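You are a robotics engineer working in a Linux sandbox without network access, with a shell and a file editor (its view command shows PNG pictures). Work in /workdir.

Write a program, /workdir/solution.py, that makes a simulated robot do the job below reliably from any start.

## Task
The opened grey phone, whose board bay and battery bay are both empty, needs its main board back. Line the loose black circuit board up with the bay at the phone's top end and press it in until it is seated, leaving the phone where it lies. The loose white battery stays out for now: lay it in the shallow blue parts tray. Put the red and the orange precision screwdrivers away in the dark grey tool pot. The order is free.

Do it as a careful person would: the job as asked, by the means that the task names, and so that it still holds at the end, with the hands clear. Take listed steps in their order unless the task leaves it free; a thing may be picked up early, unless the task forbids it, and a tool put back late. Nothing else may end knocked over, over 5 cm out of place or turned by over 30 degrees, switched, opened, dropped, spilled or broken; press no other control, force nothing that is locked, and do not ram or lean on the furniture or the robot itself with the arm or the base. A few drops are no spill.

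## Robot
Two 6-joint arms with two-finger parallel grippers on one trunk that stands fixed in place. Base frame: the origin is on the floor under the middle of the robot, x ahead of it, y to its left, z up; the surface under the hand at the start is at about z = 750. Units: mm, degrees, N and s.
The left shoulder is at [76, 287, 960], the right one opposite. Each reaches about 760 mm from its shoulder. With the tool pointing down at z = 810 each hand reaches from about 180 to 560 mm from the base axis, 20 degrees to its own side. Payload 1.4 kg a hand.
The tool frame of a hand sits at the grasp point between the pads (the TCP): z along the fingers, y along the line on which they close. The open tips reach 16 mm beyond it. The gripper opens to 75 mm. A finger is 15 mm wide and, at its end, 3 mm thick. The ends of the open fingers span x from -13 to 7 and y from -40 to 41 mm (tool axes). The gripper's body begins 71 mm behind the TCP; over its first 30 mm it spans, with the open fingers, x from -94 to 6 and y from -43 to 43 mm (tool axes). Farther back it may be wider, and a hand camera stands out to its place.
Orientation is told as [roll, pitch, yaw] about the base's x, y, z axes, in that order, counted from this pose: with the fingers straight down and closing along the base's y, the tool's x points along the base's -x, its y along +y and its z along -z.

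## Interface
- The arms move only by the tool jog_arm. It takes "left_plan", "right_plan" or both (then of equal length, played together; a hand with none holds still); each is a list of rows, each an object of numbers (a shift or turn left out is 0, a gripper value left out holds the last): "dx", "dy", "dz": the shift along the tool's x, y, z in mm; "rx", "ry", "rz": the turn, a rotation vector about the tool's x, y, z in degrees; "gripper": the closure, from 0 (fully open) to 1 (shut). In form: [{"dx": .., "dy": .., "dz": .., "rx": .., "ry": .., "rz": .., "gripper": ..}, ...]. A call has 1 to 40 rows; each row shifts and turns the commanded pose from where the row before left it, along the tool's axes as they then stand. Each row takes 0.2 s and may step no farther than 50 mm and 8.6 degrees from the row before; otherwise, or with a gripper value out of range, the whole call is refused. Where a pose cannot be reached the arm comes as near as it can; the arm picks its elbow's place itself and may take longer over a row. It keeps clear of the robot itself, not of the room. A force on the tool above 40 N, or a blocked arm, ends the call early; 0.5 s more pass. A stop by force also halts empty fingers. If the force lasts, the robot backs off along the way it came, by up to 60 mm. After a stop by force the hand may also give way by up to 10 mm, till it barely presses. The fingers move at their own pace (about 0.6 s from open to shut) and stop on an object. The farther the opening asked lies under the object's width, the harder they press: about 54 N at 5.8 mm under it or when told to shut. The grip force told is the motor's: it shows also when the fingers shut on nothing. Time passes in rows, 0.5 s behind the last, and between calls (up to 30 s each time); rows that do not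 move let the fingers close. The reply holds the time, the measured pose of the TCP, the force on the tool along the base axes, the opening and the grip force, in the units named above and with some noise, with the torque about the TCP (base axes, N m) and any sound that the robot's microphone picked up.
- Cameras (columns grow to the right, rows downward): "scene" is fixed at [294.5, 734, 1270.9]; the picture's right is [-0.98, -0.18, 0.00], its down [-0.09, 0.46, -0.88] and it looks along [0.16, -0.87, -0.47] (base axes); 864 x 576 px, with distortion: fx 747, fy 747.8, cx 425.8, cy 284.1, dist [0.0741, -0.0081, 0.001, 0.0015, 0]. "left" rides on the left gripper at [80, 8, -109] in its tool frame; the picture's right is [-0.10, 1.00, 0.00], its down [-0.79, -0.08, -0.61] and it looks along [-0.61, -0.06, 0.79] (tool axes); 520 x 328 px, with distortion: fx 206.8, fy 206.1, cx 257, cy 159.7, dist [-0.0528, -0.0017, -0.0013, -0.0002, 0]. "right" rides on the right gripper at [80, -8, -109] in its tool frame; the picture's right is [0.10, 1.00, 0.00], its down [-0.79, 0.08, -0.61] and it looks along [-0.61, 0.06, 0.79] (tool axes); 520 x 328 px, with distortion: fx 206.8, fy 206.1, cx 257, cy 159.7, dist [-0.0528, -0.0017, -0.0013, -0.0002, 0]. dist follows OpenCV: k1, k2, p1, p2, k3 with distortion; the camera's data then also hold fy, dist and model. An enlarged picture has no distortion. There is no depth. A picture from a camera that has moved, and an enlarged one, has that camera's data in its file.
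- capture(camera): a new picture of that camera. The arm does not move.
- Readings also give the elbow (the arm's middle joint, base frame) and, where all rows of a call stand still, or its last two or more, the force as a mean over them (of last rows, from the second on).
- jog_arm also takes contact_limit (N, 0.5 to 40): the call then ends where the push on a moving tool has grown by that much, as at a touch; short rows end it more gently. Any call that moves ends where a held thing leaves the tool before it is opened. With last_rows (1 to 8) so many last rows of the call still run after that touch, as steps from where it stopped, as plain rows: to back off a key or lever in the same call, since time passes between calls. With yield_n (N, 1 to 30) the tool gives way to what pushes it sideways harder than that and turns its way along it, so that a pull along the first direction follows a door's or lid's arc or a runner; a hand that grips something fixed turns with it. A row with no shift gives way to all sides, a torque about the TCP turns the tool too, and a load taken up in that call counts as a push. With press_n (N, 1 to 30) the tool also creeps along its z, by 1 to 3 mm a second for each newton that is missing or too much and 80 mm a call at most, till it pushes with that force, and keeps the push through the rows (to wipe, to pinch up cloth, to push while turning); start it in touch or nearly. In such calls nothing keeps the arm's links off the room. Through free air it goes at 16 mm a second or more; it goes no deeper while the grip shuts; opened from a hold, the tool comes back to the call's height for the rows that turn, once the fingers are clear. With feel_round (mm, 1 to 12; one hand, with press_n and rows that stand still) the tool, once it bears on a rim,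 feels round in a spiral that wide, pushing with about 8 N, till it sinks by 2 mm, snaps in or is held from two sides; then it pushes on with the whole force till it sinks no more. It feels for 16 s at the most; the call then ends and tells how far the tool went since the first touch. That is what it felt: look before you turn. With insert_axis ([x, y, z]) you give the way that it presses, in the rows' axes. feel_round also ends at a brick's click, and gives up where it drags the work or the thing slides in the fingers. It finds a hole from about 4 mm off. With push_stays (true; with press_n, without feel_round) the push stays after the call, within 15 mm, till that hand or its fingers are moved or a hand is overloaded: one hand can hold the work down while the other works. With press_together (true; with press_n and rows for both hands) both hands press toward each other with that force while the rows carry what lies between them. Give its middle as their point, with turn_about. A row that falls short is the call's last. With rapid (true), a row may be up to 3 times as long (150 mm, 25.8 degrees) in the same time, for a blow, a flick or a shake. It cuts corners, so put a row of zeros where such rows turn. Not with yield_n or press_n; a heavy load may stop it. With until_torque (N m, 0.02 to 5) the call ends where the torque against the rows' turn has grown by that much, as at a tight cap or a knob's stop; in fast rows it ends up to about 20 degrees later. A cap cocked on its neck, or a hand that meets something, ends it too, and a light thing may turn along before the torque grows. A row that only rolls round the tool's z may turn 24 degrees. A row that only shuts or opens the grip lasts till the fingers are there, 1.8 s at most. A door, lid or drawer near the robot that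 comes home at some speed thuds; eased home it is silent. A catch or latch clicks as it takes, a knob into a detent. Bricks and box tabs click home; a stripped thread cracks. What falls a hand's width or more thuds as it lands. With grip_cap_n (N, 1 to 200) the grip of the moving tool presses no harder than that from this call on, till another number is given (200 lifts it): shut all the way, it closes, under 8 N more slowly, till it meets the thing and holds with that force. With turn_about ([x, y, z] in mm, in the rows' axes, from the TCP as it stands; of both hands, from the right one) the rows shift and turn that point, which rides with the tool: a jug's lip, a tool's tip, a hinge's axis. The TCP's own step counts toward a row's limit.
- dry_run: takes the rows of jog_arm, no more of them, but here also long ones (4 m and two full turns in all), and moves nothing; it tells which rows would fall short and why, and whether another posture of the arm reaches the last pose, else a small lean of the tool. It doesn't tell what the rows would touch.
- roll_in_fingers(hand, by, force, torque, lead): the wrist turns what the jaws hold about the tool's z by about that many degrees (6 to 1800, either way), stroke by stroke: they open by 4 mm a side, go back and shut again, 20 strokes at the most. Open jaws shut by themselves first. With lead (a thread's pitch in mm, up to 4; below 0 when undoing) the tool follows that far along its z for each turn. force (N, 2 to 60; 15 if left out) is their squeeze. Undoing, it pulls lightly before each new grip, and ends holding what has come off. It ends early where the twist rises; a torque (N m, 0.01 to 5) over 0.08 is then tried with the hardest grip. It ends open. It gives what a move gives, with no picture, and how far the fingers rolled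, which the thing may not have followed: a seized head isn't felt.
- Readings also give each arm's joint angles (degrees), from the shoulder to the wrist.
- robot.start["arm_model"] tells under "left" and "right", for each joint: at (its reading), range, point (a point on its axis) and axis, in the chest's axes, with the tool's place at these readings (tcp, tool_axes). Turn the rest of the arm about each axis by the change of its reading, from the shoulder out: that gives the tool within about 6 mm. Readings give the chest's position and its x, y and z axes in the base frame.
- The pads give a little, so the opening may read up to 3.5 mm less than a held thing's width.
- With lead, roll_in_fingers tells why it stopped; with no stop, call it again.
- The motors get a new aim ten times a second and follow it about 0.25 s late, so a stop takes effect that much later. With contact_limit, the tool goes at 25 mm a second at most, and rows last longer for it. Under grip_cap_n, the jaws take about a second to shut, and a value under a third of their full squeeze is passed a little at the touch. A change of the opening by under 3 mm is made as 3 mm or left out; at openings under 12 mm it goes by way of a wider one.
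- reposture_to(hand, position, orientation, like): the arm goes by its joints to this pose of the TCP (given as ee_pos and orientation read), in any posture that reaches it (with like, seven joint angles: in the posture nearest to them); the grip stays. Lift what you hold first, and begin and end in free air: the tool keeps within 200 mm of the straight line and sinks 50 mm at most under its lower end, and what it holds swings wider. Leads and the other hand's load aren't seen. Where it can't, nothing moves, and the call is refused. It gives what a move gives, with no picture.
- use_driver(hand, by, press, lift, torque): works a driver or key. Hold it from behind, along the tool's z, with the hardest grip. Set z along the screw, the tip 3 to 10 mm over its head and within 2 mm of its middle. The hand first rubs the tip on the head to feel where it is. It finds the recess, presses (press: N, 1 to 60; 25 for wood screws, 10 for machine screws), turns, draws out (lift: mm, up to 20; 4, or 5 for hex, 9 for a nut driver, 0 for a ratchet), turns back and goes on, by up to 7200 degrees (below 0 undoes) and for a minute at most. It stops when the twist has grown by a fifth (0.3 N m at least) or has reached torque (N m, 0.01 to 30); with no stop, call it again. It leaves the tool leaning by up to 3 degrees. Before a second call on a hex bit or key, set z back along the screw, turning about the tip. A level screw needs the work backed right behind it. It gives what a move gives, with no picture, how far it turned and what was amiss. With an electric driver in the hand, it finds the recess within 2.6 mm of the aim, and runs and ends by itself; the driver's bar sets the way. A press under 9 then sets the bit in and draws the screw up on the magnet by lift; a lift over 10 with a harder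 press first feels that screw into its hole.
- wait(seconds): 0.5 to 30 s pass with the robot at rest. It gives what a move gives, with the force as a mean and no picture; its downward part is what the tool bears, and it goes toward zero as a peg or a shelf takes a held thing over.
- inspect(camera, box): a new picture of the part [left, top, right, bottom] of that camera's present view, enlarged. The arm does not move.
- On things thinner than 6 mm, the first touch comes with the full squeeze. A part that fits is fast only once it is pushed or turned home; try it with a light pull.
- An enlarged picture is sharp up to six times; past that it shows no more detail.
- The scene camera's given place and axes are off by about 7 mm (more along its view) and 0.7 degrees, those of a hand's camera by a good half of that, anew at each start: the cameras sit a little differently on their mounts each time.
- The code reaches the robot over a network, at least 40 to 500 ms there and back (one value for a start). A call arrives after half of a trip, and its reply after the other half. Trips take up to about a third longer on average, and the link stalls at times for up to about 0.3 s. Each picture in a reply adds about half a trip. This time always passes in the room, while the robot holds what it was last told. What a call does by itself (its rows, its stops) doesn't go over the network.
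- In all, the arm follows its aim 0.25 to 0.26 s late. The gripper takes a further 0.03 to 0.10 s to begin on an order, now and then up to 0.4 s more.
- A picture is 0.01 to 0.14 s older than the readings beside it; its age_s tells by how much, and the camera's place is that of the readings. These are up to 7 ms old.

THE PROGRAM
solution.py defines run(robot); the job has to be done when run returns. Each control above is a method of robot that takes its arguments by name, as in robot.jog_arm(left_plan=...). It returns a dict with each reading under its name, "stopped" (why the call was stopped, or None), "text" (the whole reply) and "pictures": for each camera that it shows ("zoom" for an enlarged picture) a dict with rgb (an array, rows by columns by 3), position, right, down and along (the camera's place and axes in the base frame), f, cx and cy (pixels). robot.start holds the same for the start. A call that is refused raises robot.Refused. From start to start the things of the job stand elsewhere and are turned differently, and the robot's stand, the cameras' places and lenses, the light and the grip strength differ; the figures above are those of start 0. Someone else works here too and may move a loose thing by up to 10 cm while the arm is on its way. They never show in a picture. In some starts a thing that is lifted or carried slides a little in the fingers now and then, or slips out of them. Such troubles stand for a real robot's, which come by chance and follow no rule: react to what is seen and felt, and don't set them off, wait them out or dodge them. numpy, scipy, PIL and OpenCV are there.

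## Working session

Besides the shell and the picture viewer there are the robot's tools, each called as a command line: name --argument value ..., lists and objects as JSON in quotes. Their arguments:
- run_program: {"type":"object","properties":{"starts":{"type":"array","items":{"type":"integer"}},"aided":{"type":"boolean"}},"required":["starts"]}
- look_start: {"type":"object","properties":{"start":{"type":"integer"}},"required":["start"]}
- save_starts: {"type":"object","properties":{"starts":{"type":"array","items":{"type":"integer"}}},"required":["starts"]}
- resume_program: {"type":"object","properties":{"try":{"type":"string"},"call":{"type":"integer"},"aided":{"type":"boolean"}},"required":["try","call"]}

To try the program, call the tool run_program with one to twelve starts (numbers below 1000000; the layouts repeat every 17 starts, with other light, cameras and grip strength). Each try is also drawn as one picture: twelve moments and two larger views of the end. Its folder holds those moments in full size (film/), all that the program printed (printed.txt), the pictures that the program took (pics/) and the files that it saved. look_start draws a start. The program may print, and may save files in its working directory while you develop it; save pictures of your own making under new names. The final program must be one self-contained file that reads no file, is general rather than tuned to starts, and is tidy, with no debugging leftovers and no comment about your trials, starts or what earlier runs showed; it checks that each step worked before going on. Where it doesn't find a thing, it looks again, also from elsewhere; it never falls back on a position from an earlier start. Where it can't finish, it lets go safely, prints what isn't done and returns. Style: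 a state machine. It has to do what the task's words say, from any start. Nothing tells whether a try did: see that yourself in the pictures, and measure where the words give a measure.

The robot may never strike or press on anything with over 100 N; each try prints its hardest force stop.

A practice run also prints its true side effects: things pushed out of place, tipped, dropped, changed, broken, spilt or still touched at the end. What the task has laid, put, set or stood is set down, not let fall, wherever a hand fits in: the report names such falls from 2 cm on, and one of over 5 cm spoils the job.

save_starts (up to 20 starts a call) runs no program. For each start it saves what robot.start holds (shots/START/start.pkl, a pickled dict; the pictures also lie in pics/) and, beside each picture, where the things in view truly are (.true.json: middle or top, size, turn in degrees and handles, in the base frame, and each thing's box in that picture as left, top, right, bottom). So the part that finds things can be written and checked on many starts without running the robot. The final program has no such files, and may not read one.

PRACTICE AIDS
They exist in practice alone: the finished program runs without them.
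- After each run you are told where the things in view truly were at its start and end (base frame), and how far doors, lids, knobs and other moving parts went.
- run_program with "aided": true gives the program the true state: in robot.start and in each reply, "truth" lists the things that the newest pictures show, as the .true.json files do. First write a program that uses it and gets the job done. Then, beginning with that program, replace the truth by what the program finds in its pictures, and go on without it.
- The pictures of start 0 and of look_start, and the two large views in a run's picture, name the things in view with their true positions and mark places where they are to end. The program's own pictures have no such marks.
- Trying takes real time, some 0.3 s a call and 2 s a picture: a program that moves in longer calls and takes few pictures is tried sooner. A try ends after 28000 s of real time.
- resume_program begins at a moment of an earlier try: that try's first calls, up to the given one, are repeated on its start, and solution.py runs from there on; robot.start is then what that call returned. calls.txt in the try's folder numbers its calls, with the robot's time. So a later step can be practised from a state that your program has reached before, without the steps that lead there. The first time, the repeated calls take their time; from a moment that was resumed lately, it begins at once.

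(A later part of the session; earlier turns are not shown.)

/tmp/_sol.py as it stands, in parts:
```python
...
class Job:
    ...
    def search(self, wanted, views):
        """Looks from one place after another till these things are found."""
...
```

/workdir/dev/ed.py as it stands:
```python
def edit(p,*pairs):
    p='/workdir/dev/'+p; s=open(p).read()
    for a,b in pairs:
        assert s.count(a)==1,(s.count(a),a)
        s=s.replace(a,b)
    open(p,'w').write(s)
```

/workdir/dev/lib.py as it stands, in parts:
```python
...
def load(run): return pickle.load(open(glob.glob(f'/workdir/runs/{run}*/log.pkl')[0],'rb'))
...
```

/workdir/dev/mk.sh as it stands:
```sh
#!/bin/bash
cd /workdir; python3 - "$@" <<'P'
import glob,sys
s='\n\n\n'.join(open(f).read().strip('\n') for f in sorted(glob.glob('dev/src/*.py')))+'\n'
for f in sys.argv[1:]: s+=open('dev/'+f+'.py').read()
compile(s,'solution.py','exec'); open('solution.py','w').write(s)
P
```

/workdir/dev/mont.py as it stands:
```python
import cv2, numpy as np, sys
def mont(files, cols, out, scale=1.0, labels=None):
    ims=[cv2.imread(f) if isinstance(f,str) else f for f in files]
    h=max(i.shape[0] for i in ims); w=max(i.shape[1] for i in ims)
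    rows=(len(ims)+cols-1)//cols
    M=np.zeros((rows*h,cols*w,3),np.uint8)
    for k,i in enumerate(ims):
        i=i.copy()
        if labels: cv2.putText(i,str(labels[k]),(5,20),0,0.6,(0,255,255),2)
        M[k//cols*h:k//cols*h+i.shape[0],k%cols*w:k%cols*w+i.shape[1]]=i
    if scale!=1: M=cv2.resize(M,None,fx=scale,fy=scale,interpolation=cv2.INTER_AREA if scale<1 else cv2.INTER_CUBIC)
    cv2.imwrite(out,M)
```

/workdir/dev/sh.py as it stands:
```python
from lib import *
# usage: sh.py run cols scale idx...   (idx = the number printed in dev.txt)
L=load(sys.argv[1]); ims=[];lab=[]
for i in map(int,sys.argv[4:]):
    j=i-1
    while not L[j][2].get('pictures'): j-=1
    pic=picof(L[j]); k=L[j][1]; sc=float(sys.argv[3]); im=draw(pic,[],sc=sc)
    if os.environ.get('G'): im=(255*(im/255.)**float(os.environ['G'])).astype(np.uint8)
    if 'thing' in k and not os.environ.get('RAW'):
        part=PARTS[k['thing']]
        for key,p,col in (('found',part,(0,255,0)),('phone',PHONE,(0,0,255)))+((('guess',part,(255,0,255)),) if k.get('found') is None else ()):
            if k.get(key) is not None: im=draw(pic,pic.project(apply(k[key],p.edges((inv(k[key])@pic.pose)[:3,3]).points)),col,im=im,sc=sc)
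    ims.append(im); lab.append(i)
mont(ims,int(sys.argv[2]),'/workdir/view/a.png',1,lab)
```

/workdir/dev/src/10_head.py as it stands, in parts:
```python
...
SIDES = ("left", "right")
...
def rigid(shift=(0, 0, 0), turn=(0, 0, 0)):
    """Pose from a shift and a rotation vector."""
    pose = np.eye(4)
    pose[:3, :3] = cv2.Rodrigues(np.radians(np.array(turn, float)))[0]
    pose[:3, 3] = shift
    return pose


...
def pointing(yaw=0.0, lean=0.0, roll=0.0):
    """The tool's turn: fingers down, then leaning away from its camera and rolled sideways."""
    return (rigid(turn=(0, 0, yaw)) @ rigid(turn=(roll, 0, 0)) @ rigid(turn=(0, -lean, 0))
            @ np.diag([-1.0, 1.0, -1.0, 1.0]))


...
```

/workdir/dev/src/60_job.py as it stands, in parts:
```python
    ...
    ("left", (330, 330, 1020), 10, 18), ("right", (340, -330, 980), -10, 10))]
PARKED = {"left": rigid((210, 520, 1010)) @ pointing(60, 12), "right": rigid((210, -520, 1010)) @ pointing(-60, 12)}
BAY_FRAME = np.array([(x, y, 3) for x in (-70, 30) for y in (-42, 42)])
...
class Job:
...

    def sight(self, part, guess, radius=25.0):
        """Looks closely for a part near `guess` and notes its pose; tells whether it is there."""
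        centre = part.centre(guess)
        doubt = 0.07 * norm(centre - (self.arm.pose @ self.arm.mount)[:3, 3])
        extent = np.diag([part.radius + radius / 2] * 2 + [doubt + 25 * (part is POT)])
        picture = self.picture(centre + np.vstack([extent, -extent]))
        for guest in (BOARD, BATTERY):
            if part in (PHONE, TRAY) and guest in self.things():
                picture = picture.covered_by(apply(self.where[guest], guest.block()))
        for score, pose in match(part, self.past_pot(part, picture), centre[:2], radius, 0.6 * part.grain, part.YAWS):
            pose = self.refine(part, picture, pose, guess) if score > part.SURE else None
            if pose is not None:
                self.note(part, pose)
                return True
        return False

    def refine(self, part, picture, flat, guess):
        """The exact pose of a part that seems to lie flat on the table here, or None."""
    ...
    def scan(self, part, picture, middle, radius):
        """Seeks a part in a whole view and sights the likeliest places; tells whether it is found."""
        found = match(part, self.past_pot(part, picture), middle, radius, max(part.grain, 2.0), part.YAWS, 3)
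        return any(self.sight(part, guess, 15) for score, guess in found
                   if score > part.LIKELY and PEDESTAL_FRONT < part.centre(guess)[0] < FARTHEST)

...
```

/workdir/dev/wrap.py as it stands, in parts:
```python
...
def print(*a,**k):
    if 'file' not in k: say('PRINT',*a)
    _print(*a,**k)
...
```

```bash
cd /workdir/runs; cat 01[5-9]*/dev.txt 02*/dev.txt | grep -E "sight . " | awk '{name=$4; if(name=="main"||name=="tool"||name=="red"||name=="orange"){ok=$6;m=$8;sup=$10;sh=$12}else{ok=$5;m=$7;sup=$9;sh=$11}; if(ok=="OK") print name,m,sup,sh}' | python3 -c "
import sys,numpy as np,collections
d=collections.defaultdict(list)
for l in sys.stdin:
    p=l.split()
    try: d[p[0]].append([float(x) for x in p[1:4]])
    except: 
        try: d[p[0]].append([float(p[1]),0,0])
        except: pass
for k,v in d.items():
    v=np.array(v); print(k,len(v)); print(np.percentile(v,[0,1,3,10,50,90],axis=0).T.round(2))
"
```

```text
phone 55
[[0.3  0.32 0.35 0.38 0.48 0.65]
 [0.6  0.64 0.72 0.79 0.93 0.99]
 [0.29 0.32 0.35 0.63 0.79 1.  ]]
main 157
[[0.39 0.44 0.48 0.61 0.71 0.81]
 [0.54 0.6  0.6  0.67 0.84 0.95]
 [0.58 0.72 0.8  0.98 1.   1.  ]]
battery 158
[[0.23 0.34 0.44 0.5  0.6  0.73]
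 [0.39 0.47 0.64 0.65 0.81 0.95]
 [0.26 0.53 0.71 0.9  1.   1.  ]]
red 144
[[0.41 0.81 0.83 0.85 0.88 0.91]
 [0.   0.   0.   0.   0.   0.  ]
 [0.   0.   0.   0.   0.   0.  ]]
orange 163
[[0.21 0.32 0.33 0.72 0.88 0.92]
 [0.   0.   0.   0.   0.   0.  ]
 [0.   0.   0.   0.   0.   0.  ]]
tool 107
[[0.22 0.24 0.28 0.33 0.49 0.67]
 [0.6  0.62 0.64 0.7  0.86 0.95]
 [0.58 0.62 0.67 0.92 1.   1.  ]]
tray 70
[[0.29 0.31 0.34 0.46 0.62 0.92]
 [0.61 0.62 0.64 0.72 0.9  1.  ]
 [0.37 0.39 0.44 0.51 0.89 1.  ]]
```

```bash
cd /workdir/dev; python3 sh.py 020_start47 2 1 5 9 10 11; python3 - <<'P'
from PIL import Image
print(Image.open('/workdir/view/a.png').size)
P
```

```text
(1040, 656)
```

View /workdir/view/a.png

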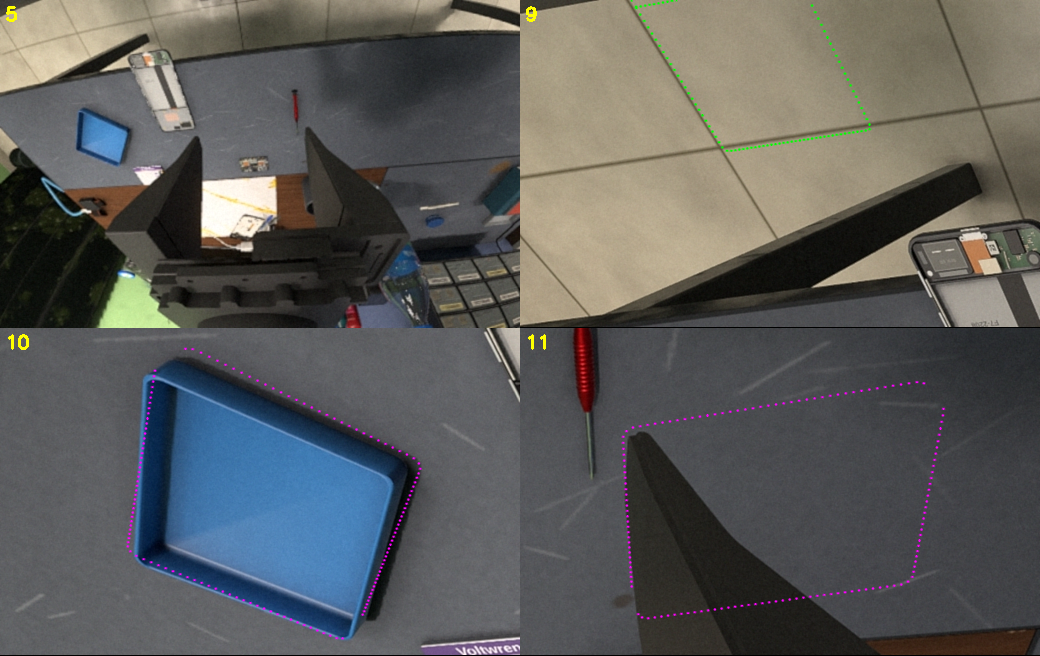

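```bash
cd /workdir/runs; python3 - <<'P'
import glob,re,numpy as np,collections
d=collections.defaultdict(list)
for f in sorted(glob.glob('0*/dev.txt')):
    if f[:3]<'012': continue
    for l in open(f):
        m=re.search(r'sight (.) (.*) OK m ([-\d.]+) (.*?)\[.*err \[ *([-\d.]+) +([-\d.]+) *\] true \[\d+, -?\d+, (\d+)\]',l)
        if m:
            e=np.hypot(float(m[5]),float(m[6])); d[m[2]].append((float(m[3]),e,f,l[:4],m[4],m[7]))
for k,v in d.items():
    print(k)
    for x in sorted(v)[:9]: print('   ',x[0],'e%.0f'%x[1],*x[2:])
    print('  false:',[(x[0],int(x[1]),x[2][:11],x[3]) for x in v if x[1]>45][:14])
P
```

```text
phone
    0.3 e2 020_start55/dev.txt 628  sup 0.74 sh 0.36  753
    0.34 e6 016_start21/dev.txt  64  sup 0.91 sh 0.56  753
    0.36 e4 015_start17/dev.txt  35  sup 0.99 sh 0.65  753
    0.37 e21 020_start47/dev.txt  35  sup 0.99 sh 0.65  753
    0.37 e23 020_start49/dev.txt  85  sup 0.83 sh 0.57  753
    0.38 e4 012_start17/dev.txt  47  sup 0.99 sh 0.67  753
    0.38 e6 016_start18/dev.txt  46  sup 0.99 sh 0.66  753
    0.39 e5 020_start49/dev.txt  37  sup 0.94 sh 0.68  753
    0.39 e7 020_start55/dev.txt  72  sup 0.91 sh 0.63  753
  false: []
main board
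    0.39 e3 020_start50/dev.txt 236  sup 0.54 sh 0.97  757
    0.43 e14 020_start55/dev.txt 129  sup 0.82 sh 0.72  757
    0.45 e5 020_start50/dev.txt  61  sup 0.61 sh 1.00  757
    0.46 e4 020_start50/dev.txt 238  sup 0.78 sh 1.00  757
    0.47 e3 020_start55/dev.txt 105  sup 0.60 sh 0.58  758
    0.49 e3 020_start50/dev.txt 210  sup 0.76 sh 1.00  757
    0.5 e15 020_start55/dev.txt 206  sup 0.62 sh 0.71  756
    0.53 e7 020_start55/dev.txt 627  sup 0.59 sh 1.00  756
    0.53 e15 020_start55/dev.txt 154  sup 0.91 sh 0.94  756
  false: []
battery
    0.23 e8 016_start19/dev.txt 254  sup 0.94 sh 0.26  752
    0.32 e354 020_start62/dev.txt  10  sup 0.75 sh 0.63  752
    0.36 e336 020_start47/dev.txt   9  sup 0.74 sh 0.39  752
    0.4 e11 020_start55/dev.txt 588  sup 0.78 sh 1.00  763
    0.43 e14 016_start21/dev.txt 217  sup 0.78 sh 0.86  752
    0.44 e14 020_start55/dev.txt 541  sup 0.94 sh 0.88  752
    0.45 e38 016_start19/dev.txt 179  sup 0.67 sh 1.00  752
    0.45 e39 016_start19/dev.txt 182  sup 0.67 sh 1.00  752
    0.45 e39 016_start19/dev.txt  21  sup 0.67 sh 1.00  752
  false: [(0.36, 336, '020_start47', '  9 '), (0.32, 353, '020_start62', ' 10 ')]
orange screwdriver
    0.21 e127 020_start47/dev.txt  95  None  755
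    0.32 e127 020_start47/dev.txt 278  None  755
    0.32 e132 020_start47/dev.txt 121  None  755
    0.32 e132 020_start47/dev.txt 110  None  755
    0.33 e128 020_start47/dev.txt 217  None  755
    0.33 e128 020_start47/dev.txt 228  None  755
    0.33 e128 020_start47/dev.txt 207  None  755
    0.33 e131 020_start47/dev.txt 100  None  755
    0.33 e253 020_start55/dev.txt 779  None  754
  false: [(0.61, 291, '012_start17', '248 '), (0.76, 92, '012_start17', '269 '), (0.77, 97, '012_start17', '272 '), (0.73, 104, '012_start17', '404 '), (0.75, 105, '012_start17', '407 '), (0.76, 105, '012_start17', '410 '), (0.39, 125, '012_start17', '474 '), (0.21, 127, '020_start47', ' 95 '), (0.33, 131, '020_start47', '100 '), (0.32, 132, '020_start47', '110 '), (0.32, 131, '020_start47', '121 '), (0.33, 127, '020_start47', '207 '), (0.33, 127, '020_start47', '217 '), (0.33, 127, '020_start47', '228 ')]
tool pot
    0.22 e6 020_start48/dev.txt 349  sup 0.64 sh 1.00  790
    0.24 e8 015_start17/dev.txt 308  sup 0.80 sh 0.71  790
    0.27 e5 018_start22/dev.txt 232  sup 0.64 sh 1.00  790
    0.28 e6 020_start48/dev.txt 290  sup 0.60 sh 1.00  790
    0.28 e6 016_start19/dev.txt 321  sup 0.70 sh 1.00  790
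    0.28 e7 016_start19/dev.txt 109  sup 0.77 sh 1.00  790
    0.29 e2 020_start49/dev.txt 281  sup 0.70 sh 1.00  790
    0.3 e8 015_start17/dev.txt 320  sup 0.75 sh 1.00  790
    0.31 e6 019_start22/dev.txt 204  sup 0.68 sh 1.00  790
  false: []
red screwdriver
    0.41 e10 019_start22/dev.txt  72  None  754
    0.58 e297 012_start17/dev.txt 156  sup 0.65 sh 0.92  754
    0.59 e228 012_start17/dev.txt 208  sup 0.51 sh 1.00  754
    0.59 e294 012_start17/dev.txt 111  sup 0.62 sh 1.00  754
    0.59 e297 012_start17/dev.txt 105  sup 0.86 sh 1.00  754
    0.59 e301 012_start17/dev.txt 174  sup 0.64 sh 0.91  754
    0.6 e210 012_start17/dev.txt 199  sup 0.53 sh 1.00  754
    0.6 e227 012_start17/dev.txt 202  sup 0.59 sh 1.00  754
    0.6 e228 012_start17/dev.txt 205  sup 0.55 sh 1.00  754
  false: [(0.62, 297, '012_start17', ' 21 '), (0.62, 289, '012_start17', ' 82 '), (0.59, 297, '012_start17', '105 '), (0.6, 294, '012_start17', '108 '), (0.59, 294, '012_start17', '111 '), (0.6, 297, '012_start17', '133 '), (0.6, 296, '012_start17', '153 '), (0.58, 297, '012_start17', '156 '), (0.61, 303, '012_start17', '168 '), (0.6, 304, '012_start17', '171 '), (0.59, 301, '012_start17', '174 '), (0.62, 206, '012_start17', '195 '), (0.6, 209, '012_start17', '199 '), (0.6, 226, '012_start17', '202 ')]
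tray
    0.29 e13 016_start21/dev.txt 338  sup 1.00 sh 0.62  758
    0.32 e5 020_start62/dev.txt 549  sup 1.00 sh 0.75  758
    0.34 e4 020_start62/dev.txt 523  sup 0.76 sh 0.79  758
    0.38 e5 019_start42/dev.txt 232  sup 0.81 sh 0.89  758
    0.43 e72 020_start49/dev.txt 374  sup 0.74 sh 0.44  758
    0.44 e21 019_start46/dev.txt 267  sup 0.92 sh 0.89  758
    0.45 e72 020_start49/dev.txt 372  sup 0.74 sh 0.44  758
    0.46 e3 020_start48/dev.txt 429  sup 0.74 sh 0.89  758
    0.46 e4 020_start62/dev.txt 493  sup 0.63 sh 0.84  758
  false: [(0.45, 72, '020_start49', '372 '), (0.43, 71, '020_start49', '374 ')]
```

```bash
cd /workdir/runs; python3 - <<'P'
import glob,re,numpy as np,collections
d=collections.defaultdict(list)
for f in sorted(glob.glob('0*/dev.txt')):
    if f[:3]<'015': continue
    wide=None
    for l in open(f):
        if ' wide ' in l: wide=l; continue
        m=re.search(r'sight (.) (.*) OK m ([-\d.]+) (.*?)\[.*err \[ *([-\d.]+) +([-\d.]+) *\] true \[\d+, -?\d+, (\d+)\]',l)
        if m and wide and m[2] in wide:
            e=np.hypot(float(m[5]),float(m[6])); d[m[2]].append((float(m[3]),int(e)))
        if 'NO' not in l: wide=None
for k,v in d.items():
    print(k,len(v),sorted(v)[:14])
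P
grep -h "sight . tray NO" 01[5-9]*/dev.txt | awk '$7>0.6' | head -20
```

```text
phone 23 [(0.47, 7), (0.47, 13), (0.47, 14), (0.48, 7), (0.5, 14), (0.52, 3), (0.53, 3), (0.53, 15), (0.56, 2), (0.56, 13), (0.56, 13), (0.56, 14), (0.57, 3), (0.59, 7)]
main board 32 [(0.39, 2), (0.53, 14), (0.59, 6), (0.62, 19), (0.63, 18), (0.63, 19), (0.63, 19), (0.64, 3), (0.64, 15), (0.64, 18), (0.68, 8), (0.71, 7), (0.74, 14), (0.75, 14)]
battery 28 [(0.32, 353), (0.36, 336), (0.45, 38), (0.45, 39), (0.46, 10), (0.46, 16), (0.47, 5), (0.5, 11), (0.52, 12), (0.53, 25), (0.55, 6), (0.55, 26), (0.56, 6), (0.56, 8)]
red screwdriver 27 [(0.41, 10), (0.8, 12), (0.85, 4), (0.85, 6), (0.85, 14), (0.86, 3), (0.86, 5), (0.86, 7), (0.86, 7), (0.87, 6), (0.87, 7), (0.87, 8), (0.87, 9), (0.87, 11)]
orange screwdriver 40 [(0.21, 127), (0.33, 253), (0.33, 253), (0.35, 252), (0.35, 256), (0.36, 256), (0.51, 8), (0.57, 6), (0.62, 14), (0.72, 15), (0.73, 42), (0.75, 7), (0.75, 9), (0.75, 29)]
tool pot 24 [(0.43, 6), (0.48, 8), (0.5, 17), (0.51, 14), (0.54, 15), (0.55, 16), (0.57, 8), (0.57, 16), (0.58, 14), (0.59, 7), (0.6, 4), (0.63, 2), (0.64, 5), (0.64, 9)]
tray 26 [(0.55, 6), (0.55, 7), (0.56, 6), (0.58, 5), (0.58, 6), (0.62, 34), (0.66, 16), (0.69, 19), (0.76, 15), (0.83, 13), (0.85, 30), (0.86, 3), (0.86, 31), (0.88, 9)]
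 11   sight l tray NO m 0.87 sup 0.46 sh 1.00 [ 304.6 -249.8  762. ]
  9   sight l tray NO m 0.89 sup 0.49 sh 1.00 [ 387.4 -223.   762. ]
  9   sight l tray NO m 0.92 sup 0.49 sh 1.00 [ 386.2 -137.2  762. ]
 13   sight l tray NO m 0.74 sup 0.56 sh 0.68 [ 519.4 -221.8  762. ]
  9   sight l tray NO m 0.85 sup 0.49 sh 1.00 [ 303.6 -225.1  762. ]
 11   sight l tray NO m 0.92 sup 0.49 sh 1.00 [ 387.5 -180.8  762. ]
 11   sight l tray NO m 0.97 sup 0.49 sh 1.00 [380.3 -93.1 762. ]
```

```bash
cd /workdir/dev; python3 - <<'P'
import sys; sys.path.insert(0,'/workdir/dev')
from ed import edit
edit('src/60_job.py',
('''    def sight(self, part, guess, radius=25.0):''','''    def sight(self, part, guess, radius=25.0, least=0.0):'''),
('''            pose = self.refine(part, picture, pose, guess) if score > part.SURE else None''','''            pose = self.refine(part, picture, pose, guess) if score > max(part.SURE, least) else None'''),
('''        return any(self.sight(part, guess, 15) for score, guess in found''','''        return any(self.sight(part, guess, 15, least=0.4) for score, guess in found'''),
('''PARKED = {"left": rigid((210, 520, 1010)) @ pointing(60, 12), "right": rigid((210, -520, 1010)) @ pointing(-60, 12)}''',
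'''PARKED = {side: rigid((210, 520 * sign, 1010)) @ pointing(60 * sign, 12) for side, sign in zip(SIDES, (1, -1))}'''))
P
./mk.sh wrap
```

```text
(no output)
```

run_program --starts '[51,52,53,54,56,57]' --aided true

```text
start 51: the program ran to its end; ended at 257 s after 194 calls; force stops 0; side effects: none; picture: runs/022_start51/film.png
truly, at the start (base frame, mm): red precision screwdriver middle [349.0, 206.0, 754.0], turned -90.0 degrees; grey tool pot middle [549.0, 218.0, 790.0], turned 36.0 degrees; orange precision screwdriver middle [464.0, -71.0, 755.0], turned -8.0 degrees; white phone battery middle [480.0, -149.0, 752.0], turned 0.0 degrees; blue parts tray top [320.0, -285.0, 752.0], turned -15.0 degrees; opened grey phone middle [282.0, -30.0, 753.0], turned -90.0 degrees; loudspeaker module middle [218.0, -50.0, 754.0], turned -90.0 degrees; blue parts tray middle [320.0, -285.0, 758.0], turned -11.0 degrees; black main board middle [469.0, 110.0, 752.0], turned -90.0 degrees; blue bottle cap middle [588.0, 379.0, 1061.0], turned -50.0 degrees; large water bottle middle [588.0, 379.0, 907.0], turned -50.0 degrees; short side strap middle [572.0, -359.0, 757.0]; used tissue wad middle [646.0, -101.0, 753.0]
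truly, at the end (base frame, mm): red precision screwdriver middle [550.0, 226.0, 796.0], turned 160.0 degrees; grey tool pot middle [550.0, 218.0, 790.0], turned 36.0 degrees; orange precision screwdriver middle [542.0, 222.0, 796.0], turned 71.0 degrees; white phone battery middle [319.0, -290.0, 756.0], turned -102.0 degrees; blue parts tray top [320.0, -288.0, 752.0], turned -15.0 degrees; opened grey phone middle [282.0, -30.0, 753.0], turned -90.0 degrees; blue parts tray middle [320.0, -288.0, 758.0], turned -12.0 degrees; blue bottle cap middle [588.0, 379.0, 1061.0], turned -50.0 degrees; large water bottle middle [588.0, 379.0, 907.0], turned -50.0 degrees; black head mount plate middle [574.0, -395.0, 758.0], turned -86.0 degrees
truly, parts that move: clear swing hood turns from 0 (shut) to 72 (open) degrees: -0 at the start, -0 to -0 on the way, -0 at the end; black phone power key slides from 0 (shut) to 1 (open) mm: -0 at the start, -0 to -0 on the way, -0 at the end
all is done

start 52: the program ran to its end; ended at 518 s after 270 calls; force stops 0; side effects: none; picture: runs/022_start52/film.png
truly, at the start (base frame, mm): red precision screwdriver middle [349.0, 256.0, 754.0], turned -90.0 degrees; grey tool pot middle [625.0, 311.0, 790.0], turned -116.0 degrees; orange precision screwdriver middle [464.0, -21.0, 755.0], turned -8.0 degrees; white phone battery middle [480.0, -99.0, 752.0], turned 0.0 degrees; blue parts tray top [396.0, -222.0, 752.0], turned 72.0 degrees; opened grey phone middle [282.0, 20.0, 753.0], turned -90.0 degrees; loudspeaker module middle [218.0, 0.0, 754.0], turned -90.0 degrees; blue parts tray middle [396.0, -222.0, 758.0], turned 76.0 degrees; black main board middle [469.0, 160.0, 752.0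], turned -90.0 degrees; blue bottle cap middle [588.0, 429.0, 1061.0], turned -50.0 degrees; large water bottle middle [588.0, 429.0, 907.0], turned -50.0 degrees
truly, at the end (base frame, mm): grey tool pot middle [626.0, 312.0, 790.0], turned -116.0 degrees; white phone battery middle [399.0, -222.0, 756.0], turned -15.0 degrees; blue parts tray top [399.0, -223.0, 752.0], turned 73.0 degrees; opened grey phone middle [282.0, 20.0, 753.0], turned -90.0 degrees; blue bottle cap middle [588.0, 429.0, 1061.0], turned -50.0 degrees; large water bottle middle [588.0, 429.0, 907.0], turned -50.0 degrees; blue parts tray middle [399.0, -223.0, 758.0], turned 76.0 degrees
truly, parts that move: clear swing hood turns from 0 (shut) to 72 (open) degrees: -0 at the start, -0 to -0 on the way, -0 at the end; watch bracelet end turns from 0 (shut) to 100 (open) degrees: -0 at the start, -0 to -0 on the way, -0 at the end; black phone power key slides from 0 (shut) to 1 (open) mm: -0 at the start, -0 to -0 on the way, -0 at the end
approach: too many rounds of approaching
all is done

start 53: the program ran to its end; ended at 406 s after 250 calls; force stops 0; side effects: none; picture: runs/022_start53/film.png
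truly, at the start (base frame, mm): red precision screwdriver middle [399.0, 256.0, 754.0], turned -90.0 degrees; grey tool pot middle [604.0, 237.0, 790.0], turned 45.0 degrees; orange precision screwdriver middle [514.0, -21.0, 755.0], turned -8.0 degrees; white phone battery middle [530.0, -99.0, 752.0], turned 0.0 degrees; blue parts tray top [423.0, -151.0, 752.0], turned 99.0 degrees; opened grey phone middle [332.0, 20.0, 753.0], turned -90.0 degrees; loudspeaker module middle [268.0, 0.0, 754.0], turned -90.0 degrees; blue parts tray middle [423.0, -151.0, 758.0], turned 103.0 degrees; black main board middle [519.0, 160.0, 752.0], turned -90.0 degrees; blue bottle cap middle [638.0, 429.0, 1061.0], turned -50.0 degrees
truly, at the end (base frame, mm): red precision screwdriver middle [581.0, 262.0, 796.0], turned 122.0 degrees; grey tool pot middle [577.0, 265.0, 790.0], turned 45.0 degrees; orange precision screwdriver middle [575.0, 268.0, 798.0], turned -65.0 degrees; white phone battery middle [422.0, -150.0, 756.0], turned 12.0 degrees; blue parts tray top [422.0, -151.0, 752.0], turned 99.0 degrees; opened grey phone middle [332.0, 20.0, 753.0], turned -90.0 degrees; blue bottle cap middle [638.0, 429.0, 1061.0], turned -50.0 degrees; large water bottle middle [638.0, 429.0, 907.0], turned -50.0 degrees
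truly, parts that move: clear swing hood turns from 0 (shut) to 72 (open) degrees: -0 at the start, -0 to -0 on the way, -0 at the end; grey phone power key slides from 0 (shut) to 1 (open) mm: -0 at the start, -0 to -0 on the way, -0 at the end
take: a pose is out of reach
all is done

start 54: the program ran to its end; ended at 390 s after 231 calls; force stops 0; side effects: none; picture: runs/022_start54/film.png
truly, at the start (base frame, mm): red precision screwdriver middle [299.0, 306.0, 754.0], turned -90.0 degrees; grey tool pot middle [485.0, 334.0, 790.0], turned 55.0 degrees; orange precision screwdriver middle [414.0, 30.0, 755.0], turned -8.0 degrees; white phone battery middle [430.0, -49.0, 752.0], turned 0.0 degrees; blue parts tray top [399.0, -137.0, 752.0], turned -4.0 degrees; opened grey phone middle [232.0, 70.0, 753.0], turned -90.0 degrees; black head mount plate middle [524.0, -294.0, 758.0], turned -86.0 degrees; short side strap middle [522.0, -259.0, 757.0]; blue parts tray middle [399.0, -137.0, 758.0], turned 0.0 degrees; black head strap middle [568.0, -296.0, 759.0]; light blue taped cable middle [536.0, -453.0, 713.0]; black main board middle [419.0, 210.0, 752.0], turned -90.0 degrees; purple back cover middle [665.0, -214.0, 758.0], turned 89.0 degrees; dark blue phone middle [664.0, -205.0, 754.0], turned 90.0 degrees; green main board middle [616.0, -100.0, 755.0], turned 112.0 degrees; blue bottle cap middle [538.0, 479.0, 1061.0], turned -50.0 degrees
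truly, at the end (base frame, mm): red precision screwdriver middle [495.0, 337.0, 796.0], turned -139.0 degrees; grey tool pot middle [492.0, 335.0, 790.0], turned 54.0 degrees; orange precision screwdriver middle [488.0, 334.0, 798.0], turned 40.0 degrees; white phone battery middle [398.0, -142.0, 756.0], turned -90.0 degrees; blue parts tray top [399.0, -138.0, 752.0], turned -4.0 degrees; opened grey phone middle [232.0, 70.0, 753.0], turned -90.0 degrees; blue bottle cap middle [538.0, 479.0, 1061.0], turned -50.0 degrees; large water bottle middle [538.0, 479.0, 907.0], turned -50.0 degrees; light blue taped cable middle [536.0, -453.0, 713.0]
truly, parts that move: watch bracelet end turns from 0 (shut) to 100 (open) degrees: -0 at the start, -0 to -0 on the way, -0 at the end; clear swing hood turns from 0 (shut) to 72 (open) degrees: -0 at the start, -0 to -0 on the way, -0 at the end; grey phone power key slides from 0 (shut) to 1 (open) mm: -0 at the start, -0 to -0 on the way, -0 at the end
all is done

start 56: the program ran to its end; ended at 356 s after 202 calls; force stops 0; side effects: none; picture: runs/022_start56/film.png
truly, at the start (base frame, mm): red precision screwdriver middle [299.0, 256.0, 754.0], turned -90.0 degrees; grey tool pot middle [480.0, 243.0, 790.0], turned -172.0 degrees; orange precision screwdriver middle [414.0, -20.0, 755.0], turned -8.0 degrees; white phone battery middle [430.0, -99.0, 752.0], turned 0.0 degrees; blue parts tray top [324.0, -246.0, 752.0], turned -146.0 degrees; opened grey phone middle [232.0, 20.0, 753.0], turned -90.0 degrees; loudspeaker module middle [168.0, 0.0, 754.0], turned -90.0 degrees; black main board middle [419.0, 160.0, 752.0], turned -90.0 degrees; blue parts tray middle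 [324.0, -246.0, 758.0], turned -142.0 degrees; blue bottle cap middle [538.0, 429.0, 1061.0], turned -50.0 degrees; large water bottle middle [538.0, 429.0, 907.0], turned -50.0 degrees; short side strap middle [522.0, -309.0, 757.0]; used tissue wad middle [596.0, -51.0, 753.0]; black head mount plate middle [524.0, -344.0, 758.0], turned -86.0 degrees
truly, at the end (base frame, mm): red precision screwdriver middle [483.0, 238.0, 796.0], turned -48.0 degrees; grey tool pot middle [481.0, 242.0, 790.0], turned -172.0 degrees; orange precision screwdriver middle [486.0, 248.0, 800.0], turned -48.0 degrees; white phone battery middle [328.0, -246.0, 756.0], turned -52.0 degrees; blue parts tray top [325.0, -247.0, 752.0], turned -146.0 degrees; opened grey phone middle [232.0, 20.0, 753.0], turned -90.0 degrees; blue bottle cap middle [538.0, 429.0, 1061.0], turned -50.0 degrees; large water bottle middle [538.0, 429.0, 907.0], turned -50.0 degrees; blue parts tray middle [325.0, -247.0, 758.0], turned -142.0 degrees; black head mount plate middle [524.0, -344.0, 758.0], turned -86.0 degrees; light blue taped cable middle [536.0, -503.0, 713.0]; short side strap middle [522.0, -309.0, 757.0]
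truly, parts that move: clear swing hood turns from 0 (shut) to 72 (open) degrees: -0 at the start, -0 to -0 on the way, -0 at the end; watch bracelet end turns from 0 (shut) to 100 (open) degrees: -0 at the start, -0 to -0 on the way, -0 at the end; grey phone power key slides from 0 (shut) to 1 (open) mm: -0 at the start, -0 to -0 on the way, -0 at the end
all is done

start 57: the program ran to its end; ended at 390 s after 265 calls; force stops 0; side effects: none; picture: runs/022_start57/film.png
truly, at the start (base frame, mm): red precision screwdriver middle [399.0, 206.0, 754.0], turned -90.0 degrees; grey tool pot middle [588.0, 258.0, 790.0], turned 66.0 degrees; orange precision screwdriver middle [514.0, -71.0, 755.0], turned -8.0 degrees; white phone battery middle [530.0, -149.0, 752.0], turned 0.0 degrees; blue parts tray top [329.0, -238.0, 752.0], turned -178.0 degrees; opened grey phone middle [332.0, -30.0, 753.0], turned -90.0 degrees; blue parts tray middle [329.0, -238.0, 758.0], turned -175.0 degrees; loudspeaker module middle [268.0, -50.0, 754.0], turned -90.0 degrees; blue bottle cap middle [638.0, 379.0, 1061.0], turned -50.0 degrees; large water bottle middle [638.0, 379.0, 907.0], turned -50.0 degrees; black main board middle [519.0, 110.0, 752.0], turned -90.0 degrees
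truly, at the end (base frame, mm): red precision screwdriver middle [592.0, 264.0, 796.0], turned -79.0 degrees; grey tool pot middle [593.0, 260.0, 790.0], turned 66.0 degrees; orange precision screwdriver middle [596.0, 257.0, 796.0], turned -9.0 degrees; white phone battery middle [331.0, -239.0, 756.0], turned -85.0 degrees; blue parts tray top [329.0, -238.0, 752.0], turned -178.0 degrees; opened grey phone middle [332.0, -28.0, 753.0], turned -88.0 degrees; blue parts tray middle [329.0, -238.0, 758.0], turned -175.0 degrees; blue bottle cap middle [638.0, 379.0, 1061.0], turned -50.0 degrees
truly, parts that move: clear swing hood turns from 0 (shut) to 72 (open) degrees: -0 at the start, -0 to -0 on the way, -0 at the end; watch bracelet end turns from 0 (shut) to 100 (open) degrees: -0 at the start, -0 to -0 on the way, -0 at the end; grey phone power key slides from 0 (shut) to 1 (open) mm: -0 at the start, -0 to -0 on the way, -0 at the end
lay_in_tray: stopped in row 6 (right hand): the held thing left the tool; the commanded pose is now the measured one
all is done
```

```bash
cd /workdir/dev; python3 s.py 022; cat ../runs/022*/dev.txt | grep -o " X[0-9]*" | tr -d ' X' | sort -n | tail -30 | tr '\n' ' '
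```

```text
022_start51 | B@25: a t lu cb p snap12 cb | R@75: a t (h-) ln a t pot cp | O@125: a t t pot cp | T@167: a t tray n ct FINISH 
   195 PRINT all is done
   
022_start52 | B@37: a t lu cb p snap18 cb | R@80: a t ln a t pot cp | O@130: a a a a a n a a a a 
   169 PRINT approach: too many rounds of approaching
    RECOVER a a n t t ln a t pot cp | T@245: a t tray ct FINISH 
   271 PRINT all is done
   
022_start53 | B@30: a t lu cb p snap24 cb | R@79: a t ln a t pot cp | O@129: a t 
   134 PRINT take: a pose is out of reach
    RECOVER a t t (h-) ln a a t pot (h-) cp | T@206: a FETCH a t tray ct FINISH 
   251 PRINT all is done
   
022_start54 | B@38: a t lu cb p snap21 cb | R@94: a a t ln a t pot cp | O@146: a t a t ln a t pot (h-) cp | T@206: a t tray ct FINISH 
   232 PRINT all is done
   
022_start56 | B@22: a t lu cb p snap23 cb | R@69: a a t (h-) ln a t pot cp | O@123: a t ln a t pot (h-) cp | T@175: a t tray ct FINISH 
   203 PRINT all is done
   
022_start57 | B@22: a t lu cb p snap23 cb | R@92: a t ln a t pot cp | O@144: a a t t (h-) ln a t pot cp | T@207: a a t tray 
   226 PRINT lay_in_tray: stopped in row 6 (right hand): the held thing left the tool; the commanded pose is now the measur
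    RECOVER a t tray ct FINISH 
   266 PRINT all is done
   
1 1 1 1 1 1 1 2 2 2 2 2 2 2 2 3 3 3 3 3 3 4 4 4 4 4 5 8 8 8 
```

```bash
cd /workdir/runs; awk '$1>=130 && $1<=200' 022_start52/dev.txt | cut -c1-220
```

```text
130   shows True
130 LOCATE orange screwdriver
130 APPROACH orange screwdriver
130   plan ('right', Grasp(cost=0.2, along=44, yaw=0, lean=0, roll=0, width=7.0, opening=26.0, across=0.0, up=0.0), '[407.2 -18.7 750.0 | 0.0 0.0 97.2]')
134   sight r orange screwdriver OK m 0.87 None [454.9 11.9 750.0 | -0.0 -0.0 -92.0]err [-10.9 -18.1] true [464, -21, 755] y-8 t85
134 APPROACH orange screwdriver
134   plan ('left', Grasp(cost=0.8400000000000001, along=44, yaw=0, lean=0, roll=8, width=7.0, opening=24.0, across=0.0, up=0.0), '[452.8 100.1 750.0 | -0.0 -0.0 -122.0]')
139   sight l orange screwdriver OK m 0.91 None [463.3 -78.4 750.0 | 0.0 0.0 94.4]err [-4.6 -6.6] true [464, -21, 755] y-8 t85
139 APPROACH orange screwdriver
139   plan ('right', Grasp(cost=0.2, along=44, yaw=0, lean=0, roll=0, width=7.0, opening=26.0, across=0.0, up=0.0), '[404.7 -19.0 750.0 | 0.0 0.0 94.4]')
144   sight r orange screwdriver OK m 0.85 None [454.4 11.1 750.0 | -0.0 -0.0 -91.9]err [-11.3 -18.9] true [464, -21, 755] y-8 t85
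144 APPROACH orange screwdriver
144   plan ('left', Grasp(cost=0.8400000000000001, along=44, yaw=0, lean=0, roll=8, width=7.0, opening=24.0, across=0.0, up=0.0), '[452.7 100.1 750.0 | -0.0 -0.0 -121.9]')
149   sight l orange screwdriver OK m 0.91 None [463.6 -78.3 750.0 | 0.0 0.0 94.5]err [-4.5 -6.5] true [464, -21, 755] y-8 t85
149 APPROACH orange screwdriver
149   plan ('right', Grasp(cost=0.2, along=44, yaw=0, lean=0, roll=0, width=7.0, opening=26.0, across=0.0, up=0.0), '[404.7 -19.0 750.0 | 0.0 0.0 94.5]')
153   sight r orange screwdriver NO m 0.87 None [459.5 -27.5 754.5]
154    wide orange screwdriver 0.80(453,-41) 0.55(571,48) 0.50(599,-59)
155   sight r orange screwdriver OK m 0.86 None [453.9 11.0 750.0 | -0.0 -0.0 -91.8]err [-11.7 -19. ] true [464, -21, 755] y-8 t85
155 APPROACH orange screwdriver
155   plan ('left', Grasp(cost=0.8400000000000001, along=44, yaw=0, lean=0, roll=8, width=7.0, opening=24.0, across=0.0, up=0.0), '[452.6 100.2 750.0 | -0.0 -0.0 -121.8]')
160   sight l orange screwdriver OK m 0.90 None [463.2 -78.4 750.0 | 0.0 0.0 94.5]err [-4.7 -6.6] true [464, -21, 755] y-8 t85
160 APPROACH orange screwdriver
160   plan ('right', Grasp(cost=0.2, along=44, yaw=0, lean=0, roll=0, width=7.0, opening=26.0, across=0.0, up=0.0), '[404.7 -19.0 750.0 | 0.0 0.0 94.5]')
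164   sight r orange screwdriver OK m 0.87 None [454.5 11.3 750.0 | -0.0 -0.0 -92.0]err [-11.2 -18.6] true [464, -21, 755] y-8 t85
164 APPROACH orange screwdriver
164   plan ('left', Grasp(cost=0.8400000000000001, along=44, yaw=0, lean=0, roll=8, width=7.0, opening=24.0, across=0.0, up=0.0), '[452.7 100.1 750.0 | -0.0 -0.0 -122.0]')
169   sight l orange screwdriver OK m 0.91 None [463.6 -78.8 750.0 | 0.0 0.0 94.5]err [-4.5 -7. ] true [464, -21, 755] y-8 t85
169 APPROACH orange screwdriver
169 PRINT approach: too many rounds of approaching
169 RECOVER orange screwdriver
177   sight r orange screwdriver OK m 0.88 None [459.1 -61.0 750.0 | 0.0 0.0 91.9]err [-6.6 11. ] true [464, -21, 755] y-8 t85
177 LOCATE orange screwdriver
177 APPROACH orange screwdriver
177   plan ('left', Grasp(cost=1.34, along=23.0, yaw=180, lean=7, roll=8, width=7.0, opening=24.0, across=0.0, up=0.0), 'None')
181   sight l orange screwdriver OK m 0.91 None [465.5 -76.7 750.0 | 0.0 0.0 94.9]err [-2.8 -4.9] true [464, -21, 755] y-8 t85
181 APPROACH orange screwdriver
181   plan ('right', Grasp(cost=0.2, along=44, yaw=0, lean=0, roll=0, width=7.0, opening=26.0, across=0.0, up=0.0), '[405.1 -19.0 750.0 | 0.0 0.0 94.9]')
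185   sight r orange screwdriver NO m 0.86 None [461.2 -25.9 754.5]
186    wide orange screwdriver 0.81(453,-13) 0.66(573,50) 0.50(601,-57)
187   sight r orange screwdriver OK m 0.86 None [452.3 -64.1 750.0 | 0.0 0.0 89.2]err [-11.    7.9] true [464, -21, 755] y-8 t85
187 TAKE orange screwdriver
190   sight r orange screwdriver OK m 0.87 None [450.3 -64.3 750.0 | 0.0 0.0 90.2]err [-13.8   7.7] true [464, -21, 755] y-8 t85
194   touch [-1.8 -0.8 -4. ] [-5.0, -5.6, 5.4]
195 TAKE orange screwdriver
198   sight r orange screwdriver OK m 0.89 None [448.6 -64.0 750.0 | 0.0 0.0 90.3]err [-15.6   8. ] true [464, -21, 755] y-8 t85
```

```bash
cd /workdir/runs; grep -E "pot|POT" 022_start53/dev.txt | grep -v wide | cut -c1-200;  awk '$1>=128 && $1<=165' 022_start53/dev.txt | cut -c1-220
```

```text
 16   sight l tool pot OK m 0.62 sup 0.97 sh 0.72 X1 [596.7 244.7 750.0 | 0.0 0.0 1.5]err [-7.3  7.7] true [604, 237, 790] y45 t0
114 STAND_IN_POT red screwdriver
116   sight l tool pot OK m 0.71 sup 0.88 sh 1.00 X0 [566.9 272.8 750.0 | 0.0 0.0 0.6]err [-4.1  7.8] true [571, 265, 790] y46 t0
124 CHECK_POT red screwdriver
128   sight l tool pot OK m 0.43 sup 0.86 sh 1.00 X0 [567.5 272.4 750.0 | 0.0 0.0 0.3]err [-4.5  7.4] true [572, 265, 790] y45 t0
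191 STAND_IN_POT orange screwdriver
193   sight l tool pot OK m 0.48 sup 0.71 sh 1.00 X0 [566.4 273.0 750.0 | 0.0 0.0 -1.6]err [-5.6  8. ] true [572, 265, 790] y45 t0
201 CHECK_POT orange screwdriver
205   sight l tool pot OK m 0.35 sup 0.83 sh 1.00 X0 [572.2 271.2 750.0 | 0.0 0.0 1.1]err [-4.8  6.2] true [577, 265, 790] y45 t0
128   sight l tool pot OK m 0.43 sup 0.86 sh 1.00 X0 [567.5 272.4 750.0 | 0.0 0.0 0.3]err [-4.5  7.4] true [572, 265, 790] y45 t0
129   shows True
129 LOCATE orange screwdriver
129 APPROACH orange screwdriver
129   plan ('right', Grasp(cost=2.4000000000000004, along=44, yaw=0, lean=22, roll=0, width=7.0, opening=26.0, across=0.0, up=0.0), '[460.3 33.0 750.0 | 0.0 0.0 99.6]')
133   sight r orange screwdriver OK m 0.86 None [540.0 -62.9 750.0 | 0.0 0.0 91.2]err [25.   9.1] true [514, -21, 755] y-8 t85
133 TAKE orange screwdriver
134 PRINT take: a pose is out of reach
134 RECOVER orange screwdriver
140   sight r orange screwdriver OK m 0.86 None [548.0 -63.2 750.0 | 0.0 0.0 94.5]err [30.   8.6] true [514, -21, 755] y-8 t85
140 LOCATE orange screwdriver
140 APPROACH orange screwdriver
140   plan ('right', Grasp(cost=2.44, along=23.0, yaw=0, lean=14, roll=-8, width=7.0, opening=24.0, across=0.0, up=0.0), '[455.8 7.4 750.0 | 0.0 0.0 94.5]')
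143   sight r orange screwdriver OK m 0.87 None [540.3 -64.7 750.0 | 0.0 0.0 91.0]err [25.5  7.3] true [514, -21, 755] y-8 t85
143 TAKE orange screwdriver
146   sight r orange screwdriver OK m 0.84 None [538.7 -63.6 750.0 | 0.0 0.0 91.5]err [23.4  8.4] true [514, -21, 755] y-8 t85
150   touch [-0.  -0.4  3.8] [-0.7, 0.3, 5.5]
151 TAKE orange screwdriver
154   sight r orange screwdriver OK m 0.85 None [540.7 -68.2 750.0 | 0.0 0.0 91.4]err [25.4  3.8] true [514, -21, 755] y-8 t85
160   touch [-0.6 -0.7  0.4] [1.8, 1.1, 5.4]
165   hand False m 0.85 None w 5.5 [-0.0 0.0 0.0 | -0.0 -0.0 0.0] err [25.7  2.6] true [505, -23, 782] y-5 t85
165 LAY_NEARER orange screwdriver
```

```bash
cd /workdir/dev; cat > tr.py <<'P'
from lib import *
L=load(sys.argv[1]); last=None
for i,(n,k,r) in enumerate(L):
    for t in r.get('truth',[]):
        if sys.argv[2] in t['name'] and 'centre' in t and 'goal' not in t['name'] and 'key' not in t['name']:
            c=(tuple(t['centre']),t['yaw'])
            if c!=last: print(i+1,n,t['name'],c,r['clock'],'L',r['left_ee_pos'],'R',r['right_ee_pos'], 'prev seen',seen if last else None)
            last=c; seen=i+1
P
python3 tr.py 022_start53 pot; awk '$1>=28 && $1<=118' ../runs/022_start53/dev.txt | cut -c1-200
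```

```text
1 start grey tool pot ((604.0, 237.0, 790.0), 45.0) 0.0 L [274.7, 188.9, 1021.0] R [262.6, -66.2, 1021.5] prev seen None
31 jog_arm grey tool pot ((539.0, 261.0, 790.0), 46.0) 46.4 L [517.3, 158.6, 811.9] R [197.1, -498.0, 1009.4] prev seen 30
93 jog_arm grey tool pot ((547.0, 264.0, 790.0), 45.0) 129.6 L [483.8, 222.4, 798.8] R [196.2, -497.5, 1009.0] prev seen 92
94 jog_arm grey tool pot ((550.0, 265.0, 790.0), 46.0) 130.6 L [480.6, 222.2, 791.9] R [196.2, -497.5, 1009.0] prev seen 93
95 jog_arm grey tool pot ((565.0, 266.0, 790.0), 46.0) 133.0 L [488.8, 222.5, 779.9] R [196.2, -497.4, 1009.0] prev seen 94
98 jog_arm grey tool pot ((571.0, 265.0, 790.0), 46.0) 136.3 L [484.4, 224.6, 776.6] R [196.2, -497.4, 1009.1] prev seen 97
122 jog_arm grey tool pot ((572.0, 265.0, 790.0), 45.0) 179.7 L [573.9, 261.8, 844.7] R [196.1, -497.3, 1009.2] prev seen 121
197 jog_arm grey tool pot ((577.0, 265.0, 790.0), 45.0) 314.2 L [575.5, 269.1, 844.8] R [195.2, -495.6, 1013.3] prev seen 196
 28   sight l orange screwdriver OK m 0.80 None [528.5 -72.8 750.0 | 0.0 0.0 99.6]err [ 6.  -1.5] true [514, -21, 755] y-8 t85
 28   bottle [636.2 432.0 750.0 | 0.0 0.0 0.0] err [-1.8  3. ] true [638, 429, 1061] y-50 t0
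 30   bottle [639.1 434.0 750.0 | 0.0 0.0 0.0] err [1.1 5. ] true [638, 429, 1061] y-50 t0
 30 LOCATE main board
 30 APPROACH main board
 30   plan ('left', Grasp(cost=2.0, along=0, yaw=0, lean=20, roll=0, width=64.5, opening=75.0, across=0.0, up=0.0), 'None')
 33   sight l main board OK m 0.76 sup 0.83 sh 1.00 X0 [515.3 164.5 750.0 | 0.0 0.0 0.6]err [-3.7  4.5] true [519, 160, 752] y-90 t0
 33 TAKE main board
 35   sight l main board OK m 0.72 sup 0.81 sh 1.00 X0 [515.3 165.9 750.0 | 0.0 0.0 0.6]err [-3.7  5.9] true [519, 160, 752] y-90 t0
 38   touch [-0.4 -0.1 -1.4] [-1.0, 0.6, 5.0]
 41   hand True m 0.56 sup 0.88 sh 0.92 w 63.9 [0.4 0.2 0.6 | 0.3 -0.7 -0.1] err [-3.6  6.2] true [517, 160, 779] y-90 t1
 41 LINE_UP main board
 43   sight l phone OK m 0.40 sup 1.00 sh 0.66 X0 [378.6 23.3 750.0 | 0.0 0.0 0.5]err [-3.8  2.8] true [332, 20, 753] y-90 t0
 45   bay [0.6 -0.2 23.0 | 0.1 -0.1 0.0] sup 0.84 sh 0.92 ph sup 0.96 sh 0.57 X0 (array([ 0.,  0., 21.]), 0.0, 1, [772.0, 777.0])
 48   bay [1.0 -1.4 11.2 | 0.1 0.2 -0.0] sup 0.81 sh 0.92 ph sup 0.95 sh 0.51 X3 (array([ 0., -1., 10.]), 0.0, 1, [760.0, 765.0])
 51   bay [-1.3 1.3 7.6 | -0.1 -0.4 -0.0] sup 0.78 sh 0.92 ph sup 0.93 sh 0.51 X3 (array([-2.,  2.,  6.]), 0.0, 0, [756.0, 761.0])
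 60   bay [0.3 -0.5 9.4 | 0.1 -0.1 -0.0] sup 0.80 sh 0.92 ph sup 0.96 sh 0.52 X0 (array([0., 0., 8.]), 0.0, 0, [758.0, 763.0])
 60   release [378.5 24.1 776.3 | -0.0 -19.2 0.4] 63.9
 64 CHECK_BAY main board
 65   bay [0.4 -0.4 5.4 | 0.2 -1.6 0.2] sup 0.80 sh 1.00 ph sup 0.99 sh 0.37 X0 (array([0., 0., 3.]), 0.0, 0, [754.0, 759.0])
 65 PRESS main board
 69   touch [-0.1  0.8 -0.7] [-0.8, 0.1, 6.5]
 75    !! ['heard: snap'] [-3.4, 1.5, 23.8]
 78 CHECK_BAY main board
 79   bay [0.8 -0.6 4.3 | -0.5 -3.1 -0.2] sup 0.81 sh 1.00 ph sup 0.85 sh 0.48 X1 (array([0., 0., 2.]), 0.0, 0, [753.0, 757.0])
 79 LOCATE red screwdriver
 79 APPROACH red screwdriver
 79   plan ('left', Grasp(cost=0.8999999999999999, along=44, yaw=0, lean=7, roll=0, width=7.0, opening=26.0, across=0.0, up=0.0), '[455.1 187.1 750.0 | 0.0 0.0 64.9]')
 82   sight l red screwdriver OK m 0.88 None [340.8 259.2 750.0 | 0.0 0.0 4.9]err [-7.4  7.5] true [399, 256, 754] y-90 t88
 82 TAKE red screwdriver
 85   sight l red screwdriver OK m 0.87 None [339.6 259.2 750.0 | 0.0 0.0 4.8]err [-8.6  7.5] true [399, 256, 754] y-90 t88
 88   touch [-0.3  0.1 -2. ] [-0.5, -1.3, 5.5]
 91   hand True m 0.87 None w 5.3 [4.0 -0.0 -0.0 | 0.0 -0.0 -0.0] err [-4.5  5.8] true [399, 259, 785] y-90 t88
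 91 LAY_NEARER red screwdriver
 96   touch [5.  2.1 8.2] [-5.2, -0.9, 7.6]
 97   release [480.3 230.6 775.6 | -1.2 -8.1 64.9] 5.3
101   sight l red screwdriver OK m 0.86 None [461.7 189.8 750.0 | 0.0 0.0 64.2]err [-6.2  5.8] true [490, 230, 754] y-30 t88
101 APPROACH red screwdriver
101   plan ('left', Grasp(cost=0.0, along=23.0, yaw=180, lean=0, roll=0, width=7.0, opening=26.0, across=0.0, up=0.0), 'None')
104   sight l red screwdriver OK m 0.90 None [461.6 189.7 750.0 | 0.0 0.0 63.7]err [-5.7  5.5] true [490, 230, 754] y-30 t88
104 TAKE red screwdriver
107   sight l red screwdriver OK m 0.89 None [462.2 191.2 750.0 | 0.0 0.0 63.8]err [-5.3  6.9] true [490, 230, 754] y-30 t88
111   touch [-1.   0.3 -2.9] [-5.8, 0.0, 5.3]
114   hand True m 0.89 None w 5.5 [-0.5 0.4 0.0 | -0.0 -0.0 -0.6] err [-5.4  6.2] true [486, 232, 780] y-32 t88
114 STAND_IN_POT red screwdriver
116   sight l tool pot OK m 0.71 sup 0.88 sh 1.00 X0 [566.9 272.8 750.0 | 0.0 0.0 0.6]err [-4.1  7.8] true [571, 265, 790] y46 t0
117   hand True m 0.71 sup 0.88 sh 1.00 X0 w 5.5 [-0.5 0.7 0.0 | -0.0 0.0 -0.7] err [-0.7  8.1] true [547, 167, 889] y37 t64
```

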